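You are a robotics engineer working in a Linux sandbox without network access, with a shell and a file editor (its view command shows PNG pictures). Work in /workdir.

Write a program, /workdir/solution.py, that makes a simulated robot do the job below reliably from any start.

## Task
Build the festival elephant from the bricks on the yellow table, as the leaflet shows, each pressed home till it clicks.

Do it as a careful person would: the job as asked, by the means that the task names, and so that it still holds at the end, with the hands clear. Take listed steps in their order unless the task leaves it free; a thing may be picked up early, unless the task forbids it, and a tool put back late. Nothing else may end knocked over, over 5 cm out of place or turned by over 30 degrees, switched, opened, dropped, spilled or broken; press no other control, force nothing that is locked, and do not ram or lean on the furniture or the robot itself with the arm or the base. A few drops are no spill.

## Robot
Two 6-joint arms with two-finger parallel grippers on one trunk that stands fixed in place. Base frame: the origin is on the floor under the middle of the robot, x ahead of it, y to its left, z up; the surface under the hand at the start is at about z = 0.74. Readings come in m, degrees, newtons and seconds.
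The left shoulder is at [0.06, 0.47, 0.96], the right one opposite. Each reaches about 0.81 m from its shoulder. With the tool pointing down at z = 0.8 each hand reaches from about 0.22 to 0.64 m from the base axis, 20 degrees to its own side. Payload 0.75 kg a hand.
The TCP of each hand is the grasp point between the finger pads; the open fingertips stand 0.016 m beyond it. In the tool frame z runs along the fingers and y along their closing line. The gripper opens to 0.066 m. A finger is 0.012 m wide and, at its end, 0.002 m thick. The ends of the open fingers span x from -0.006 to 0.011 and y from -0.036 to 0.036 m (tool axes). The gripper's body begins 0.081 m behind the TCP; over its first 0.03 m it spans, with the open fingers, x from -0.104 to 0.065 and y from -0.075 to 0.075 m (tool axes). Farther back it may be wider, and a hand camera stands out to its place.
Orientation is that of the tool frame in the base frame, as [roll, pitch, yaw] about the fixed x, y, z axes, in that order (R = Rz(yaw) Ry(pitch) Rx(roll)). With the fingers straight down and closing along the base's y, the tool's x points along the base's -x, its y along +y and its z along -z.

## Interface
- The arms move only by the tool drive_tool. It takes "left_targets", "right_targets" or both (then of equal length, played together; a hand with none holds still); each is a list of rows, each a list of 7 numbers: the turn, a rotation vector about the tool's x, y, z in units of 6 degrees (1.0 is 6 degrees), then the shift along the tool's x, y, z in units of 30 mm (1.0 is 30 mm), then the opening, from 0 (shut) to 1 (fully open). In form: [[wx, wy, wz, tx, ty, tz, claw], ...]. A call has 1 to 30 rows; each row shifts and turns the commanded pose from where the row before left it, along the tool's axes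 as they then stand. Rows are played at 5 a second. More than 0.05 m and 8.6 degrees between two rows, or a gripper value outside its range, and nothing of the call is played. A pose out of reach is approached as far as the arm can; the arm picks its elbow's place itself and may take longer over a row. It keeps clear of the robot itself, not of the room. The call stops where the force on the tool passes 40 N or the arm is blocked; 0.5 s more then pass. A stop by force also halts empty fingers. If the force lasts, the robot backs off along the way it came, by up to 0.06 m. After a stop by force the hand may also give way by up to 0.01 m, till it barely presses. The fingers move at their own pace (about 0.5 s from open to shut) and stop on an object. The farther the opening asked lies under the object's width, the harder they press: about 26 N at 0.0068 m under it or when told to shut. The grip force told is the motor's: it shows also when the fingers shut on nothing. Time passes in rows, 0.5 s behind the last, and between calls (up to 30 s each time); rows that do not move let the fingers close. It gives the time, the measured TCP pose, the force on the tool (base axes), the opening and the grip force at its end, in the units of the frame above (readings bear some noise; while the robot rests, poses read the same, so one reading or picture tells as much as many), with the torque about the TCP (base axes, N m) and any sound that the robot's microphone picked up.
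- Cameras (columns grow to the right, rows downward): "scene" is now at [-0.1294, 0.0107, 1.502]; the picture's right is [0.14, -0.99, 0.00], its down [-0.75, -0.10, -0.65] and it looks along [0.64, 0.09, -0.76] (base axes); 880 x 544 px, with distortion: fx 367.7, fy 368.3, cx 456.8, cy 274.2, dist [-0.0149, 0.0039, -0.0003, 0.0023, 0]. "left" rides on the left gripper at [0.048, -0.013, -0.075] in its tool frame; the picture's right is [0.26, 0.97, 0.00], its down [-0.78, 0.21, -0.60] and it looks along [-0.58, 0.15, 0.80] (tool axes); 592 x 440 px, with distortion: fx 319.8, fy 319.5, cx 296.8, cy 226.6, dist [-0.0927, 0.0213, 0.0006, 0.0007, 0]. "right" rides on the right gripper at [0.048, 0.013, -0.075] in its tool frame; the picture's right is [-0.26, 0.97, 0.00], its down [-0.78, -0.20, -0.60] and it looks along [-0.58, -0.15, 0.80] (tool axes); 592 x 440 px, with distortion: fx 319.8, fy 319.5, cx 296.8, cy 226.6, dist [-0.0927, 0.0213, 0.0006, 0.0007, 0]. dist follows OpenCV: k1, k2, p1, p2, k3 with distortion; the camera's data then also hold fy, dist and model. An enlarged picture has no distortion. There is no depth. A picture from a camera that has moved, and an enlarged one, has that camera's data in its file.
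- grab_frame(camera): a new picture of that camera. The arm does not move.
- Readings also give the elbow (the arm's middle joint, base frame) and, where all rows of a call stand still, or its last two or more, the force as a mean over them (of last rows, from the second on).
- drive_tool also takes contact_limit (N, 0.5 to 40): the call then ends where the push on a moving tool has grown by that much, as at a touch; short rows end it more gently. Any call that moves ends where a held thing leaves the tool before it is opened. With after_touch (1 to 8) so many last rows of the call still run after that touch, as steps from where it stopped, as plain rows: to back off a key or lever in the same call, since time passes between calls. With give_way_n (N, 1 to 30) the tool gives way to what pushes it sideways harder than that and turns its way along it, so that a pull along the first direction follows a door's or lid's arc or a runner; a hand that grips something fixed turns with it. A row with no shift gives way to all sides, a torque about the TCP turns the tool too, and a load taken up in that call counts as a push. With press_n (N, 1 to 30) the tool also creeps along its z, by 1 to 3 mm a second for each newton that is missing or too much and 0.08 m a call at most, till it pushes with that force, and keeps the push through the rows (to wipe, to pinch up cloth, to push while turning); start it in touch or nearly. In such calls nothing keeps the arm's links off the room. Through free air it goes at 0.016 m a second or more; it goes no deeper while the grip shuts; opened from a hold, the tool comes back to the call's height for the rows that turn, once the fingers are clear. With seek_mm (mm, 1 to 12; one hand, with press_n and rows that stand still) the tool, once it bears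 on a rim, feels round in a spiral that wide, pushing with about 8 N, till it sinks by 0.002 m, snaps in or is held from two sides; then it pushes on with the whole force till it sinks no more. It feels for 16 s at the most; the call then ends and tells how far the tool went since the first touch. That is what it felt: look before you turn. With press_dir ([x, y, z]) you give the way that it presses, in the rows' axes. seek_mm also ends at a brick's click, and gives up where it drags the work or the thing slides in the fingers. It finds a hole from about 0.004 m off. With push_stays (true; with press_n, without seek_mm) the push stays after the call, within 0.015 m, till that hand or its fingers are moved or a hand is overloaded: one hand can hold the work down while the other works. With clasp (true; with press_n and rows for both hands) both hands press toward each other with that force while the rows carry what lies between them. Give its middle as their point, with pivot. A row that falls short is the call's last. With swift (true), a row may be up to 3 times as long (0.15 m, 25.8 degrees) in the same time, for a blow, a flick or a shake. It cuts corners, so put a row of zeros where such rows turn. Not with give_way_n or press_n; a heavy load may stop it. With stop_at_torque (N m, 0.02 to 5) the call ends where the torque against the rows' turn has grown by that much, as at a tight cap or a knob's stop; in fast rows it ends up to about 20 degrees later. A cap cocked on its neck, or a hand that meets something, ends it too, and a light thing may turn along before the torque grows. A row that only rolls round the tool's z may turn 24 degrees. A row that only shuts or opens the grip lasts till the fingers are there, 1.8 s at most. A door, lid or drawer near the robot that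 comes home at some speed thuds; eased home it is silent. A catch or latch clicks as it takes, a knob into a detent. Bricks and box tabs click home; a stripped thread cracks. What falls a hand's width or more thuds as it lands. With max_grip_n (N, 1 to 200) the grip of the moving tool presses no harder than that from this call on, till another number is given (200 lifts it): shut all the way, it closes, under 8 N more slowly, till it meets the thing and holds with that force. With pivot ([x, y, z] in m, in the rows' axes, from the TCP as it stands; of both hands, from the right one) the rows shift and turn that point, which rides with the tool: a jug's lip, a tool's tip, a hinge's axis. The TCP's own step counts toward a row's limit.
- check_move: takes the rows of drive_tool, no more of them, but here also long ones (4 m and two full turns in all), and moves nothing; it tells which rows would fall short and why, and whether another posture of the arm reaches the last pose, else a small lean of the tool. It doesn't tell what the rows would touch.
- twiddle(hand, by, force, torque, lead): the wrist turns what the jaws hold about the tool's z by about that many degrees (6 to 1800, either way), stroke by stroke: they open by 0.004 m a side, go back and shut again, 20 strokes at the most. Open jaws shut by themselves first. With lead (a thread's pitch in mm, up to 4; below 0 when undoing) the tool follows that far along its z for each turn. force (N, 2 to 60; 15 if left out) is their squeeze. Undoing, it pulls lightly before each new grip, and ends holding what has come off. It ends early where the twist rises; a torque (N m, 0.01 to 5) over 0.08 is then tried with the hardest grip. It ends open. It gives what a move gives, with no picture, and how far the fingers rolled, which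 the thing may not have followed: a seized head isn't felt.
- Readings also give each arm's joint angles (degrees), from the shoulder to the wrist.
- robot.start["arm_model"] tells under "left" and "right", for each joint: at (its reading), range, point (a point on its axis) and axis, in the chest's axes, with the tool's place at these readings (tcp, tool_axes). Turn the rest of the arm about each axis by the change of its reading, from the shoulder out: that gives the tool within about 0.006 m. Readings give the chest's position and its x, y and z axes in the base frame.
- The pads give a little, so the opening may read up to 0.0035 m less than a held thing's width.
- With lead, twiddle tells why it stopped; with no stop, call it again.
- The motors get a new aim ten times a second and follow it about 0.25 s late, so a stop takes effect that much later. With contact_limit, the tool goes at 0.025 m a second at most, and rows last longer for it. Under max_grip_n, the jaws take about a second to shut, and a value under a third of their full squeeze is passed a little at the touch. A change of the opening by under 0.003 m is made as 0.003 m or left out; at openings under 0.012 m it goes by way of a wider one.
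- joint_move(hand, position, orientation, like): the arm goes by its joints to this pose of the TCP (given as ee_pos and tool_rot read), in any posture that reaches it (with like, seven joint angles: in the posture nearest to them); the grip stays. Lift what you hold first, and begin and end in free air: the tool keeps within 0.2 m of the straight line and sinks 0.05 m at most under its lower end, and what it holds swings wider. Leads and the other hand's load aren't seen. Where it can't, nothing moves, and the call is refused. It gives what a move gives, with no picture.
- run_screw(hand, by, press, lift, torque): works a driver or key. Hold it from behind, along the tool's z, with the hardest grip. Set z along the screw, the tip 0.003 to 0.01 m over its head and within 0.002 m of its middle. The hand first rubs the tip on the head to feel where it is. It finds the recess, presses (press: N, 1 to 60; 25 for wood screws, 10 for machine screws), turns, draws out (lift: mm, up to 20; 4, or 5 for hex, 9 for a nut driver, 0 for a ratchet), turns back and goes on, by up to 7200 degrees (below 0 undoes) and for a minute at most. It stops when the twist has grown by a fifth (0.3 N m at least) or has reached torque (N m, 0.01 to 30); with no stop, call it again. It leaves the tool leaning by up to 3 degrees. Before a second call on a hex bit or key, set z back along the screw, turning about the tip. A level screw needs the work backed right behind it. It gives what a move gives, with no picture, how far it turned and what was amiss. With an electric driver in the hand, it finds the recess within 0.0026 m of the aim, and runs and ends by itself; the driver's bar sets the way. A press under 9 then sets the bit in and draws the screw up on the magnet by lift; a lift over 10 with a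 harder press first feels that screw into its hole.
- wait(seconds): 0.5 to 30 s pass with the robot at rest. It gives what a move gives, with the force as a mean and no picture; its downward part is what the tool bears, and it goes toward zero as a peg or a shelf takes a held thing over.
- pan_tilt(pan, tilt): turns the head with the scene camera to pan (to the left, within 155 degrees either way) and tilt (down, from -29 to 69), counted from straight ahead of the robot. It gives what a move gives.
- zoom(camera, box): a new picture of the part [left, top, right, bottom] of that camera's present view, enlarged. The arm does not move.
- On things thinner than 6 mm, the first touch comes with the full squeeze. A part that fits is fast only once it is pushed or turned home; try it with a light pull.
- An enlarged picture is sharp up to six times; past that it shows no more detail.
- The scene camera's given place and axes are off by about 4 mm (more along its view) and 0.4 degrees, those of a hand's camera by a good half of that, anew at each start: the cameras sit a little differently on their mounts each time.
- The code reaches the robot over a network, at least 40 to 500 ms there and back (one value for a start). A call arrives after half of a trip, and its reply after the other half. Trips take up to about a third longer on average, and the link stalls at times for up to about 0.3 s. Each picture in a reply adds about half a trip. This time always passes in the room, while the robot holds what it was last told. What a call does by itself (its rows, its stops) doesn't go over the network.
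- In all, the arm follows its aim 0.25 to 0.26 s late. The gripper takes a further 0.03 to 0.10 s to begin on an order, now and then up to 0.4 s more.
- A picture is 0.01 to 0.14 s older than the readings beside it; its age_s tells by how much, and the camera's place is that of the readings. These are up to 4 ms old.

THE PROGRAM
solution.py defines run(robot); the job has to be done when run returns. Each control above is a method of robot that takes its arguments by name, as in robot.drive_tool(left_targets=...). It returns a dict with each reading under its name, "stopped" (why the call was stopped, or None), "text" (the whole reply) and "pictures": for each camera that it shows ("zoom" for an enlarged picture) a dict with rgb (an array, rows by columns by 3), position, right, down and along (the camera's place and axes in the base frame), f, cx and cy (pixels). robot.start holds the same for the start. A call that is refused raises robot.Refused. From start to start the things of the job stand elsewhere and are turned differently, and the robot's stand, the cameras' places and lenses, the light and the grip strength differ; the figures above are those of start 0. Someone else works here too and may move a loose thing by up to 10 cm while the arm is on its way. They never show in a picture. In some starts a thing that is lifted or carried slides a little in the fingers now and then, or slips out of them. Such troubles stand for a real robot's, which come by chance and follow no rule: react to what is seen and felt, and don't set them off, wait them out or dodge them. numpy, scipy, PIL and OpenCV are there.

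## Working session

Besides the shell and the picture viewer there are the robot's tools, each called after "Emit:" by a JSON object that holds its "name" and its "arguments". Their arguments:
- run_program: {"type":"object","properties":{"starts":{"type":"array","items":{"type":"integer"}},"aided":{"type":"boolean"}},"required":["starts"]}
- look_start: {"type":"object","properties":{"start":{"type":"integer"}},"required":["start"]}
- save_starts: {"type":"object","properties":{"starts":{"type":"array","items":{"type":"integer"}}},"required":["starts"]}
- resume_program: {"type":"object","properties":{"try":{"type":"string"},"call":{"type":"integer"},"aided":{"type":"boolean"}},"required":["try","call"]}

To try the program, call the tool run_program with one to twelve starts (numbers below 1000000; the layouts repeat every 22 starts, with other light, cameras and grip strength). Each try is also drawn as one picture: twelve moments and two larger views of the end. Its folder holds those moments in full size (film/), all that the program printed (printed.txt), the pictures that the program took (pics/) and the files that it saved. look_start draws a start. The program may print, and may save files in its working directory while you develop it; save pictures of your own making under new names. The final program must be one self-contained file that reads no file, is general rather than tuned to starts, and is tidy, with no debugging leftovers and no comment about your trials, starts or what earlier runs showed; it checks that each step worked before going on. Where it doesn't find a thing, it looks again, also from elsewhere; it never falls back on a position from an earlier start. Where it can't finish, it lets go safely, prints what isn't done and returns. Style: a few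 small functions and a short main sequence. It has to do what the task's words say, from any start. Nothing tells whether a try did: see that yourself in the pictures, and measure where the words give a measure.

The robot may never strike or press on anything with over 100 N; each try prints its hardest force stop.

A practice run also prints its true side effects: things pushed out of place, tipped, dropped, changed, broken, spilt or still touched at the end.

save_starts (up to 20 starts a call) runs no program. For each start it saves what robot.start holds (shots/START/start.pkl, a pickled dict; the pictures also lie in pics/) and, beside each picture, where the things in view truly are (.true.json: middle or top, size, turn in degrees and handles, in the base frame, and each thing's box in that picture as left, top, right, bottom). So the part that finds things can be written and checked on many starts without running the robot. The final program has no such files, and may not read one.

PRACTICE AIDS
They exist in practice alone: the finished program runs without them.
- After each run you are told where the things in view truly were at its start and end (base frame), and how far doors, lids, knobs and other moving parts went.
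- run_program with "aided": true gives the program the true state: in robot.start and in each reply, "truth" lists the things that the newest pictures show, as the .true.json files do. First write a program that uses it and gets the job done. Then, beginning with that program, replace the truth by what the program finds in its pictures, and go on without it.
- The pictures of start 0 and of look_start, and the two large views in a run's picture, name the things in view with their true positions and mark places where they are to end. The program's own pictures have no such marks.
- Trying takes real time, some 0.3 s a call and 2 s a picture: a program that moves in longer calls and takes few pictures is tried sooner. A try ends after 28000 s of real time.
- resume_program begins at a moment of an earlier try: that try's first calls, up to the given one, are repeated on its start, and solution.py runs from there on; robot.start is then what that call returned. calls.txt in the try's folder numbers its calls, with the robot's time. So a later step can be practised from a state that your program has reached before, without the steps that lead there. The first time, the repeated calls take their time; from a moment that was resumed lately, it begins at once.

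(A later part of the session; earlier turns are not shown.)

Emit:
{"name": "run_program", "arguments": {"starts": [4408,4409,4410,4411,4412,4413,4414,4415,4416,4417,4418,4419]}}

```text
start 4408: the program ran to its end; ended at 773 s after 797 calls; force stops 0; side effects: none; picture: runs/094_start4408/film.png
truly, at the start (base frame, m): green base plate middle [0.481, 0.042, 0.745], turned 0.0 degrees; grey two-by-two brick middle [0.542, 0.472, 0.752], turned -136.0 degrees; grey two-by-two brick middle [0.563, -0.171, 0.752], turned 72.0 degrees; grey two-by-six brick middle [0.415, 0.319, 0.752], turned -123.0 degrees; grey two-by-two sloped brick middle [0.467, 0.172, 0.752], turned 115.0 degrees; grey one-by-two brick middle [0.558, 0.242, 0.752], turned -103.0 degrees; red two-by-four brick middle [0.389, -0.312, 0.752], turned -56.0 degrees; grey two-by-four brick middle [0.321, -0.152, 0.752], turned -19.0 degrees; pink two-by-four brick middle [0.448, -0.149, 0.752], turned -164.0 degrees; grey two-by-two sloped brick middle [0.535, 0.151, 0.752], turned 148.0 degrees; blue two-by-two brick middle [0.288, 0.24, 0.752], turned -34.0 degrees; orange round brick middle [0.622, -0.067, 0.752], turned -10.0 degrees
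truly, at the end (base frame, m): green base plate middle [0.389, 0.185, 0.745], turned 1.0 degrees; grey two-by-two brick middle [0.341, 0.184, 0.758], turned -179.0 degrees; grey two-by-two brick middle [0.405, 0.186, 0.758], turned 91.0 degrees; grey two-by-six brick middle [0.373, 0.185, 0.777], turned -179.0 degrees; red two-by-four brick middle [0.357, 0.185, 0.797], turned -179.0 degrees; pink two-by-four brick middle [0.405, 0.186, 0.816], turned -89.0 degrees; grey two-by-two sloped brick middle [0.437, 0.186, 0.816], turned 1.0 degrees; blue two-by-two brick middle [0.357, 0.185, 0.816], turned 1.0 degrees; orange round brick middle [0.357, 0.185, 0.835], turned 1.0 degrees
Looking again: a thing seems to have moved
The elephant is built.

start 4409: the program ran to its end; ended at 1021 s after 821 calls; force stops 0; side effects: none; picture: runs/094_start4409/film.png
truly, at the start (base frame, m): green base plate middle [0.647, 0.199, 0.745], turned 84.0 degrees; grey two-by-two brick middle [0.521, 0.191, 0.752], turned 70.0 degrees; grey two-by-two brick middle [0.569, -0.226, 0.752], turned 156.0 degrees; grey two-by-six brick middle [0.305, 0.273, 0.752], turned 20.0 degrees; grey two-by-two sloped brick middle [0.414, 0.318, 0.752], turned 172.0 degrees; grey one-by-two brick middle [0.398, 0.266, 0.752], turned 85.0 degrees; red two-by-four brick middle [0.495, -0.218, 0.752], turned 10.0 degrees; grey two-by-four brick middle [0.426, 0.063, 0.752], turned 65.0 degrees; pink two-by-four brick middle [0.451, 0.189, 0.752], turned -71.0 degrees; grey two-by-two sloped brick middle [0.582, -0.03, 0.752], turned -159.0 degrees; blue two-by-two brick middle [0.688, 0.44, 0.752], turned -162.0 degrees; orange round brick middle [0.415, -0.053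, 0.752], turned -133.0 degrees
truly, at the end (base frame, m): green base plate middle [0.497, 0.361, 0.745], turned 85.0 degrees; grey two-by-two brick middle [0.493, 0.313, 0.758], turned -5.0 degrees; grey two-by-two brick middle [0.499, 0.377, 0.758], turned 175.0 degrees; grey two-by-six brick middle [0.496, 0.345, 0.777], turned -95.0 degrees; grey two-by-two sloped brick middle [0.503, 0.425, 0.758], turned 85.0 degrees; grey one-by-two brick middle [0.502, 0.417, 0.777], turned 175.0 degrees; red two-by-four brick middle [0.495, 0.329, 0.796], turned 85.0 degrees; grey two-by-four brick middle [0.5, 0.393, 0.797], turned 85.0 degrees; pink two-by-four brick middle [0.498, 0.377, 0.816], turned -5.0 degrees; grey two-by-two sloped brick middle [0.501, 0.409, 0.816], turned 85.0 degrees; blue two-by-two brick middle [0.494, 0.329, 0.816], turned 85.0 degrees; orange round brick middle [0.494, 0.329, 0.835], turned 175.0 degrees
Looking again: a thing seems to have moved
The elephant is built.

start 4410: the program ran to its end; ended at 1260 s after 940 calls; force stops 0; side effects: none; picture: runs/094_start4410/film.png
truly, at the start (base frame, m): green base plate middle [0.524, -0.123, 0.745], turned 98.0 degrees; grey two-by-two brick middle [0.633, -0.072, 0.752], turned -4.0 degrees; grey two-by-two brick middle [0.451, -0.341, 0.752], turned -136.0 degrees; grey two-by-six brick middle [0.46, 0.223, 0.752], turned 35.0 degrees; grey two-by-two sloped brick middle [0.522, 0.122, 0.752], turned 116.0 degrees; grey one-by-two brick middle [0.586, 0.321, 0.752], turned -99.0 degrees; red two-by-four brick middle [0.611, -0.288, 0.752], turned 3.0 degrees; grey two-by-four brick middle [0.388, -0.113, 0.752], turned 88.0 degrees; pink two-by-four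 brick middle [0.341, -0.216, 0.752], turned -28.0 degrees; grey two-by-two sloped brick middle [0.494, 0.301, 0.752], turned 69.0 degrees; blue two-by-two brick middle [0.663, 0.093, 0.752], turned 116.0 degrees; orange round brick middle [0.718, -0.201, 0.752], turned -88.0 degrees
truly, at the end (base frame, m): green base plate middle [0.452, -0.282, 0.745], turned 98.0 degrees; grey two-by-two brick middle [0.45, -0.266, 0.758], turned 98.0 degrees; grey two-by-two brick middle [0.459, -0.33, 0.758], turned -82.0 degrees; grey two-by-six brick middle [0.455, -0.298, 0.777], turned 98.0 degrees; grey two-by-two sloped brick middle [0.444, -0.219, 0.758], turned 98.0 degrees; grey one-by-two brick middle [0.445, -0.227, 0.777], turned -172.0 degrees; red two-by-four brick middle [0.457, -0.314, 0.797], turned 98.0 degrees; grey two-by-four brick middle [0.448, -0.25, 0.797], turned 98.0 degrees; pink two-by-four brick middle [0.45, -0.266, 0.816], turned 8.0 degrees; grey two-by-two sloped brick middle [0.446, -0.235, 0.816], turned 98.0 degrees; blue two-by-two brick middle [0.457, -0.314, 0.816], turned -172.0 degrees; orange round brick middle [0.457, -0.314, 0.835], turned 98.0 degrees
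Looking again: a thing seems to have moved
Looking again: a thing seems to have moved
The elephant is built.

start 4411: the program ran to its end; ended at 786 s after 812 calls; force stops 0; side effects: none; picture: runs/094_start4411/film.png
truly, at the start (base frame, m): green base plate middle [0.354, 0.065, 0.745], turned -67.0 degrees; grey two-by-two brick middle [0.637, 0.125, 0.752], turned -129.0 degrees; grey two-by-two brick middle [0.568, -0.18, 0.752], turned 100.0 degrees; grey two-by-six brick middle [0.39, 0.431, 0.752], turned -27.0 degrees; grey two-by-two sloped brick middle [0.486, 0.056, 0.752], turned 98.0 degrees; grey one-by-two brick middle [0.5, 0.222, 0.752], turned -15.0 degrees; red two-by-four brick middle [0.492, -0.091, 0.752], turned 143.0 degrees; grey two-by-four brick middle [0.573, 0.009, 0.752], turned 38.0 degrees; pink two-by-four brick middle [0.219, -0.08, 0.752], turned 94.0 degrees; grey two-by-two sloped brick middle [0.419, 0.198, 0.752], turned -27.0 degrees; blue two-by-two brick middle [0.438, 0.272, 0.752], turned -1.0 degrees; orange round brick middle [0.519, 0.128, 0.752], turned 68.0 degrees
truly, at the end (base frame, m): green base plate middle [0.359, 0.194, 0.745], turned -65.0 degrees; grey two-by-two brick middle [0.379, 0.15, 0.758], turned -154.0 degrees; grey two-by-two brick middle [0.352, 0.208, 0.758], turned 116.0 degrees; grey two-by-six brick middle [0.366, 0.179, 0.777], turned -64.0 degrees; grey two-by-two sloped brick middle [0.338, 0.237, 0.816], turned 115.0 degrees; grey one-by-two brick middle [0.335, 0.244, 0.777], turned 25.0 degrees; red two-by-four brick middle [0.372, 0.165, 0.796], turned -64.0 degrees; grey two-by-four brick middle [0.345, 0.222, 0.797], turned 115.0 degrees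; pink two-by-four brick middle [0.352, 0.208, 0.816], turned -155.0 degrees; grey two-by-two sloped brick middle [0.331, 0.251, 0.758], turned 115.0 degrees; blue two-by-two brick middle [0.372, 0.165, 0.816], turned -64.0 degrees; orange round brick middle [0.372, 0.165, 0.835], turned 26.0 degrees
The elephant is built.

start 4412: the program ran to its end; ended at 596 s after 667 calls; force stops 0; side effects: none; picture: runs/094_start4412/film.png
truly, at the start (base frame, m): green base plate middle [0.519, 0.189, 0.745], turned -92.0 degrees; grey two-by-two brick middle [0.306, 0.589, 0.752], turned 126.0 degrees; grey two-by-two brick middle [0.417, 0.009, 0.752], turned -124.0 degrees; grey two-by-six brick middle [0.628, 0.211, 0.752], turned -114.0 degrees; grey two-by-two sloped brick middle [0.58, 0.409, 0.752], turned 10.0 degrees; grey one-by-two brick middle [0.413, 0.597, 0.752], turned 22.0 degrees; red two-by-four brick middle [0.451, -0.065, 0.752], turned -19.0 degrees; grey two-by-four brick middle [0.596, -0.175, 0.752], turned 138.0 degrees; pink two-by-four brick middle [0.315, 0.296, 0.752], turned 137.0 degrees; grey two-by-two sloped brick middle [0.353, 0.202, 0.752], turned 61.0 degrees; blue two-by-two brick middle [0.31, 0.386, 0.752], turned 110.0 degrees; orange round brick middle [0.391, 0.126, 0.752], turned -51.0 degrees
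truly, at the end (base frame, m): green base plate middle [0.451, 0.253, 0.745], turned -92.0 degrees; grey two-by-two brick middle [0.449, 0.205, 0.758], turned -2.0 degrees; grey two-by-two brick middle [0.452, 0.269, 0.758], turned 178.0 degrees; grey two-by-six brick middle [0.45, 0.237, 0.777], turned 88.0 degrees; grey two-by-two sloped brick middle [0.453, 0.301, 0.816], turned 88.0 degrees; grey one-by-two brick middle [0.453, 0.309, 0.777], turned -2.0 degrees; red two-by-four brick middle [0.45, 0.221, 0.797], turned 88.0 degrees; grey two-by-four brick middle [0.452, 0.285, 0.797], turned -92.0 degrees; pink two-by-four brick middle [0.452, 0.269, 0.816], turned 178.0 degrees; grey two-by-two sloped brick middle [0.454, 0.317, 0.758], turned 88.0 degrees; blue two-by-two brick middle [0.45, 0.221, 0.816], turned -2.0 degrees; orange round brick middle [0.45, 0.221, 0.835], turned -92.0 degrees
The elephant is built.

start 4413: the program ran to its end; ended at 941 s after 840 calls; force stops 0; side effects: none; picture: runs/094_start4413/film.png
truly, at the start (base frame, m): green base plate middle [0.389, -0.071, 0.745], turned 7.0 degrees; grey two-by-two brick middle [0.593, 0.003, 0.752], turned -140.0 degrees; grey two-by-two brick middle [0.7, -0.23, 0.752], turned -175.0 degrees; grey two-by-six brick middle [0.52, 0.019, 0.752], turned -107.0 degrees; grey two-by-two sloped brick middle [0.605, 0.223, 0.752], turned -141.0 degrees; grey one-by-two brick middle [0.468, 0.401, 0.752], turned -98.0 degrees; red two-by-four brick middle [0.523, -0.169, 0.752], turned -94.0 degrees; grey two-by-four brick middle [0.497, -0.317, 0.752], turned -158.0 degrees; pink two-by-four brick middle [0.357, -0.203, 0.752], turned 92.0 degrees; grey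 two-by-two sloped brick middle [0.539, 0.392, 0.752], turned 46.0 degrees; blue two-by-two brick middle [0.41, 0.18, 0.752], turned 2.0 degrees; orange round brick middle [0.598, -0.19, 0.752], turned 167.0 degrees
truly, at the end (base frame, m): green base plate middle [0.39, -0.192, 0.745], turned 7.0 degrees; grey two-by-two brick middle [0.406, -0.19, 0.758], turned -173.0 degrees; grey two-by-two brick middle [0.342, -0.198, 0.758], turned -173.0 degrees; grey two-by-six brick middle [0.374, -0.194, 0.777], turned -173.0 degrees; grey two-by-two sloped brick middle [0.453, -0.184, 0.758], turned 7.0 degrees; grey one-by-two brick middle [0.445, -0.185, 0.777], turned 97.0 degrees; red two-by-four brick middle [0.358, -0.196, 0.797], turned -173.0 degrees; grey two-by-four brick middle [0.421, -0.188, 0.797], turned -173.0 degrees; pink two-by-four brick middle [0.405, -0.19, 0.816], turned 97.0 degrees; grey two-by-two sloped brick middle [0.437, -0.186, 0.816], turned 7.0 degrees; blue two-by-two brick middle [0.358, -0.196, 0.816], turned -83.0 degrees; orange round brick middle [0.358, -0.196, 0.835], turned -173.0 degrees
The elephant is built.

start 4414: the program ran to its end; ended at 701 s after 788 calls; force stops 0; side effects: none; picture: runs/094_start4414/film.png
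truly, at the start (base frame, m): green base plate middle [0.509, -0.184, 0.745], turned 89.0 degrees; grey two-by-two brick middle [0.58, -0.037, 0.752], turned -20.0 degrees; grey two-by-two brick middle [0.395, -0.417, 0.752], turned -77.0 degrees; grey two-by-six brick middle [0.343, -0.107, 0.752], turned 61.0 degrees; grey two-by-two sloped brick middle [0.637, -0.113, 0.752], turned 133.0 degrees; grey one-by-two brick middle [0.537, 0.03, 0.752], turned 159.0 degrees; red two-by-four brick middle [0.641, -0.245, 0.752], turned -45.0 degrees; grey two-by-four brick middle [0.523, -0.33, 0.752], turned -100.0 degrees; pink two-by-four brick middle [0.571, -0.435, 0.752], turned 6.0 degrees; grey two-by-two sloped brick middle [0.352, 0.074, 0.752], turned -118.0 degrees; blue two-by-two brick middle [0.523, 0.267, 0.752], turned -142.0 degrees; orange round brick middle [0.394, -0.229, 0.752], turned 13.0 degrees
truly, at the end (base frame, m): green base plate middle [0.451, -0.261, 0.745], turned 87.0 degrees; grey two-by-two brick middle [0.452, -0.245, 0.758], turned -3.0 degrees; grey two-by-two brick middle [0.448, -0.309, 0.758], turned -3.0 degrees; grey two-by-six brick middle [0.45, -0.277, 0.777], turned 87.0 degrees; grey two-by-two sloped brick middle [0.453, -0.213, 0.816], turned 87.0 degrees; grey one-by-two brick middle [0.454, -0.205, 0.777], turned 176.0 degrees; red two-by-four brick middle [0.449, -0.293, 0.797], turned 87.0 degrees; grey two-by-four brick middle [0.453, -0.229, 0.797], turned -93.0 degrees; pink two-by-four brick middle [0.451, -0.245, 0.816], turned -3.0 degrees; grey two-by-two sloped brick middle [0.455, -0.197, 0.758], turned 87.0 degrees; blue two-by-two brick middle [0.449, -0.293, 0.816], turned -93.0 degrees; orange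 round brick middle [0.448, -0.293, 0.835], turned -3.0 degrees
Looking again: a thing seems to have moved
The elephant is built.

start 4415: the program ran to its end; ended at 837 s after 868 calls; force stops 0; side effects: none; picture: runs/094_start4415/film.png
truly, at the start (base frame, m): green base plate middle [0.412, -0.101, 0.745], turned -94.0 degrees; grey two-by-two brick middle [0.373, 0.278, 0.752], turned -85.0 degrees; grey two-by-two brick middle [0.255, -0.357, 0.752], turned -2.0 degrees; grey two-by-six brick middle [0.604, 0.167, 0.752], turned -5.0 degrees; grey two-by-two sloped brick middle [0.641, 0.062, 0.752], turned 87.0 degrees; grey one-by-two brick middle [0.313, -0.041, 0.752], turned -157.0 degrees; red two-by-four brick middle [0.472, -0.337, 0.752], turned -116.0 degrees; grey two-by-four brick middle [0.231, -0.189, 0.752], turned -38.0 degrees; pink two-by-four brick middle [0.522, -0.156, 0.752], turned -135.0 degrees; grey two-by-two sloped brick middle [0.475, 0.053, 0.752], turned -9.0 degrees; blue two-by-two brick middle [0.455, 0.229, 0.752], turned 154.0 degrees; orange round brick middle [0.675, -0.239, 0.752], turned 25.0 degrees
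truly, at the end (base frame, m): green base plate middle [0.395, -0.203, 0.745], turned -92.0 degrees; grey two-by-two brick middle [0.395, -0.187, 0.758], turned -93.0 degrees; grey two-by-two brick middle [0.393, -0.251, 0.758], turned 88.0 degrees; grey two-by-six brick middle [0.394, -0.219, 0.777], turned -92.0 degrees; grey two-by-two sloped brick middle [0.397, -0.155, 0.816], turned 87.0 degrees; grey one-by-two brick middle [0.397, -0.147, 0.777], turned 177.0 degrees; red two-by-four brick middle [0.393, -0.235, 0.797], turned -92.0 degrees; grey two-by-four brick middle [0.396, -0.171, 0.796], turned -92.0 degrees; pink two-by-four brick middle [0.395, -0.187, 0.816], turned 177.0 degrees; grey two-by-two sloped brick middle [0.398, -0.139, 0.758], turned 87.0 degrees; blue two-by-two brick middle [0.393, -0.235, 0.816], turned 178.0 degrees; orange round brick middle [0.393, -0.235, 0.835], turned 88.0 degrees
Looking again: a thing seems to have moved
Looking again: a thing seems to have moved
Looking again: the grey 2x4 was not made out rightly from afar
The elephant is built.

start 4416: the program ran to its end; ended at 807 s after 900 calls; force stops 0; side effects: none; picture: runs/094_start4416/film.png
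truly, at the start (base frame, m): green base plate middle [0.307, -0.08, 0.745], turned -82.0 degrees; grey two-by-two brick middle [0.545, 0.442, 0.752], turned 137.0 degrees; grey two-by-two brick middle [0.301, 0.236, 0.752], turned 114.0 degrees; grey two-by-six brick middle [0.453, 0.18, 0.752], turned -63.0 degrees; grey two-by-two sloped brick middle [0.348, 0.451, 0.752], turned -5.0 degrees; grey one-by-two brick middle [0.498, 0.561, 0.752], turned 22.0 degrees; red two-by-four brick middle [0.683, 0.178, 0.752], turned -55.0 degrees; grey two-by-four brick middle [0.467, 0.286, 0.752], turned -31.0 degrees; pink two-by-four brick middle [0.542, -0.077, 0.752], turned -49.0 degrees; grey two-by-two sloped brick middle [0.671, 0.315, 0.752], turned 154.0 degrees; blue two-by-two brick middle [0.602, 0.291, 0.752], turned -96.0 degrees; orange round brick middle [0.527, 0.134, 0.752], turned -15.0 degrees
truly, at the end (base frame, m): green base plate middle [0.39, -0.197, 0.745], turned -82.0 degrees; grey two-by-two brick middle [0.388, -0.181, 0.758], turned -172.0 degrees; grey two-by-two brick middle [0.397, -0.244, 0.758], turned -172.0 degrees; grey two-by-six brick middle [0.393, -0.213, 0.777], turned -82.0 degrees; grey two-by-two sloped brick middle [0.382, -0.133, 0.758], turned 98.0 degrees; grey one-by-two brick middle [0.383, -0.141, 0.777], turned 8.0 degrees; red two-by-four brick middle [0.395, -0.229, 0.797], turned -82.0 degrees; grey two-by-four brick middle [0.386, -0.165, 0.797], turned -82.0 degrees; pink two-by-four brick middle [0.388, -0.181, 0.816], turned 8.0 degrees; grey two-by-two sloped brick middle [0.384, -0.149, 0.816], turned 98.0 degrees; blue two-by-two brick middle [0.395, -0.228, 0.816], turned -82.0 degrees; orange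 round brick middle [0.395, -0.229, 0.835], turned 8.0 degrees
Looking again: a thing seems to have moved
Looking again: the grey slope has slid too far in the fingers
The elephant is built.

start 4417: the program ran to its end; ended at 708 s after 704 calls; force stops 0; side effects: none; picture: runs/094_start4417/film.png
truly, at the start (base frame, m): green base plate middle [0.329, 0.199, 0.745], turned 11.0 degrees; grey two-by-two brick middle [0.442, -0.008, 0.752], turned 77.0 degrees; grey two-by-two brick middle [0.392, -0.181, 0.752], turned -5.0 degrees; grey two-by-six brick middle [0.519, 0.066, 0.752], turned 4.0 degrees; grey two-by-two sloped brick middle [0.47, 0.338, 0.752], turned 12.0 degrees; grey one-by-two brick middle [0.45, 0.122, 0.752], turned 162.0 degrees; red two-by-four brick middle [0.592, -0.318, 0.752], turned 70.0 degrees; grey two-by-four brick middle [0.561, -0.17, 0.752], turned -34.0 degrees; pink two-by-four brick middle [0.345, -0.064, 0.752], turned 158.0 degrees; grey two-by-two sloped brick middle [0.387, 0.414, 0.752], turned -135.0 degrees; blue two-by-two brick middle [0.565, 0.266, 0.752], turned 97.0 degrees; orange round brick middle [0.539, 0.001, 0.752], turned -154.0 degrees
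truly, at the end (base frame, m): green base plate middle [0.323, 0.198, 0.745], turned 12.0 degrees; grey two-by-two brick middle [0.276, 0.188, 0.758], turned 102.0 degrees; grey two-by-six brick middle [0.307, 0.195, 0.777], turned 12.0 degrees; red two-by-four brick middle [0.291, 0.192, 0.797], turned -168.0 degrees; pink two-by-four brick middle [0.338, 0.202, 0.816], turned -78.0 degrees; grey two-by-two sloped brick middle [0.37, 0.208, 0.816], turned 12.0 degrees; blue two-by-two brick middle [0.292, 0.192, 0.816], turned 102.0 degrees; orange round brick middle [0.292, 0.191, 0.835], turned -78.0 degrees
Looking again: the left hand was stopped: stopped in row 14 (left hand): the held thing left the tool; the commanded pose is now the measured one
Looking again: the right hand was stopped: stopped in row 5 (right hand): the held thing left the tool; the commanded pose is now the measured one
The elephant is built.

start 4418: the program ran to its end; ended at 927 s after 831 calls; force stops 0; side effects: none; picture: runs/094_start4418/film.png
truly, at the start (base frame, m): green base plate middle [0.484, 0.053, 0.745], turned -90.0 degrees; grey two-by-two brick middle [0.607, 0.091, 0.752], turned -155.0 degrees; grey two-by-two brick middle [0.612, 0.004, 0.752], turned 6.0 degrees; grey two-by-six brick middle [0.461, 0.192, 0.752], turned -40.0 degrees; grey two-by-two sloped brick middle [0.744, 0.349, 0.752], turned -5.0 degrees; grey one-by-two brick middle [0.482, 0.276, 0.752], turned 84.0 degrees; red two-by-four brick middle [0.486, -0.265, 0.752], turned -138.0 degrees; grey two-by-four brick middle [0.461, -0.145, 0.752], turned 92.0 degrees; pink two-by-four brick middle [0.691, -0.132, 0.752], turned 14.0 degrees; grey two-by-two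 sloped brick middle [0.381, 0.015, 0.752], turned 110.0 degrees; blue two-by-two brick middle [0.31, 0.194, 0.752], turned -82.0 degrees; orange round brick middle [0.3, 0.052, 0.752], turned 134.0 degrees
truly, at the end (base frame, m): green base plate middle [0.428, 0.187, 0.745], turned -90.0 degrees; grey two-by-two brick middle [0.427, 0.139, 0.758], turned 180.0 degrees; grey two-by-two brick middle [0.428, 0.203, 0.758], turned 90.0 degrees; grey two-by-six brick middle [0.427, 0.171, 0.777], turned -90.0 degrees; grey two-by-two sloped brick middle [0.428, 0.235, 0.816], turned 90.0 degrees; grey one-by-two brick middle [0.428, 0.243, 0.777], turned 0.0 degrees; red two-by-four brick middle [0.427, 0.155, 0.797], turned -90.0 degrees; grey two-by-four brick middle [0.428, 0.219, 0.797], turned 90.0 degrees; pink two-by-four brick middle [0.427, 0.203, 0.816], turned 180.0 degrees; grey two-by-two sloped brick middle [0.428, 0.251, 0.758], turned 90.0 degrees; blue two-by-two brick middle [0.427, 0.155, 0.816], turned -90.0 degrees; orange round brick middle [0.427, 0.156, 0.835], turned 90.0 degrees
The elephant is built.

start 4419: the program ran to its end; ended at 849 s after 853 calls; force stops 0; side effects: none; picture: runs/094_start4419/film.png
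truly, at the start (base frame, m): green base plate middle [0.537, -0.039, 0.745], turned -72.0 degrees; grey two-by-two brick middle [0.418, 0.111, 0.752], turned -148.0 degrees; grey two-by-two brick middle [0.445, -0.221, 0.752], turned -2.0 degrees; grey two-by-six brick middle [0.595, 0.241, 0.752], turned 7.0 degrees; grey two-by-two sloped brick middle [0.323, 0.251, 0.752], turned 164.0 degrees; grey one-by-two brick middle [0.364, 0.107, 0.752], turned -105.0 degrees; red two-by-four brick middle [0.588, -0.324, 0.752], turned 176.0 degrees; grey two-by-four brick middle [0.411, -0.067, 0.752], turned -22.0 degrees; pink two-by-four brick middle [0.594, -0.247, 0.752], turned 113.0 degrees; grey two-by-two sloped brick middle [0.604, 0.15, 0.752], turned -172.0 degrees; blue two-by-two brick middle [0.516, 0.308, 0.752], turned 169.0 degrees; orange round brick middle [0.664, -0.101, 0.752], turned -94.0 degrees
truly, at the end (base frame, m): green base plate middle [0.423, -0.197, 0.745], turned -71.0 degrees; grey two-by-two brick middle [0.418, -0.182, 0.758], turned -71.0 degrees; grey two-by-two brick middle [0.439, -0.242, 0.758], turned 109.0 degrees; grey two-by-six brick middle [0.428, -0.212, 0.777], turned -71.0 degrees; grey two-by-two sloped brick middle [0.402, -0.136, 0.758], turned 109.0 degrees; grey one-by-two brick middle [0.405, -0.144, 0.777], turned 19.0 degrees; red two-by-four brick middle [0.434, -0.227, 0.797], turned -71.0 degrees; grey two-by-four brick middle [0.413, -0.167, 0.797], turned 109.0 degrees; pink two-by-four brick middle [0.418, -0.182, 0.816], turned -161.0 degrees; grey two-by-two sloped brick middle [0.407, -0.151, 0.816], turned 109.0 degrees; blue two-by-two brick middle [0.433, -0.227, 0.816], turned -161.0 degrees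; orange round brick middle [0.433, -0.227, 0.835], turned 19.0 degrees
Looking again: the plate is not where it was seen
The elephant is built.
```

```bash
cd /workdir && md5sum solution.py keep/solution_final_b.py && wc -l solution.py && ls runs | tail -15
```

```text
6681e7471604d704c43554d0961ff34c  solution.py
6681e7471604d704c43554d0961ff34c  keep/solution_final_b.py
1646 solution.py
092_start4405
092_start4406
092_start4407
094_start4408
094_start4409
094_start4410
094_start4411
094_start4412
094_start4413
094_start4414
094_start4415
094_start4416
094_start4417
094_start4418
094_start4419
```

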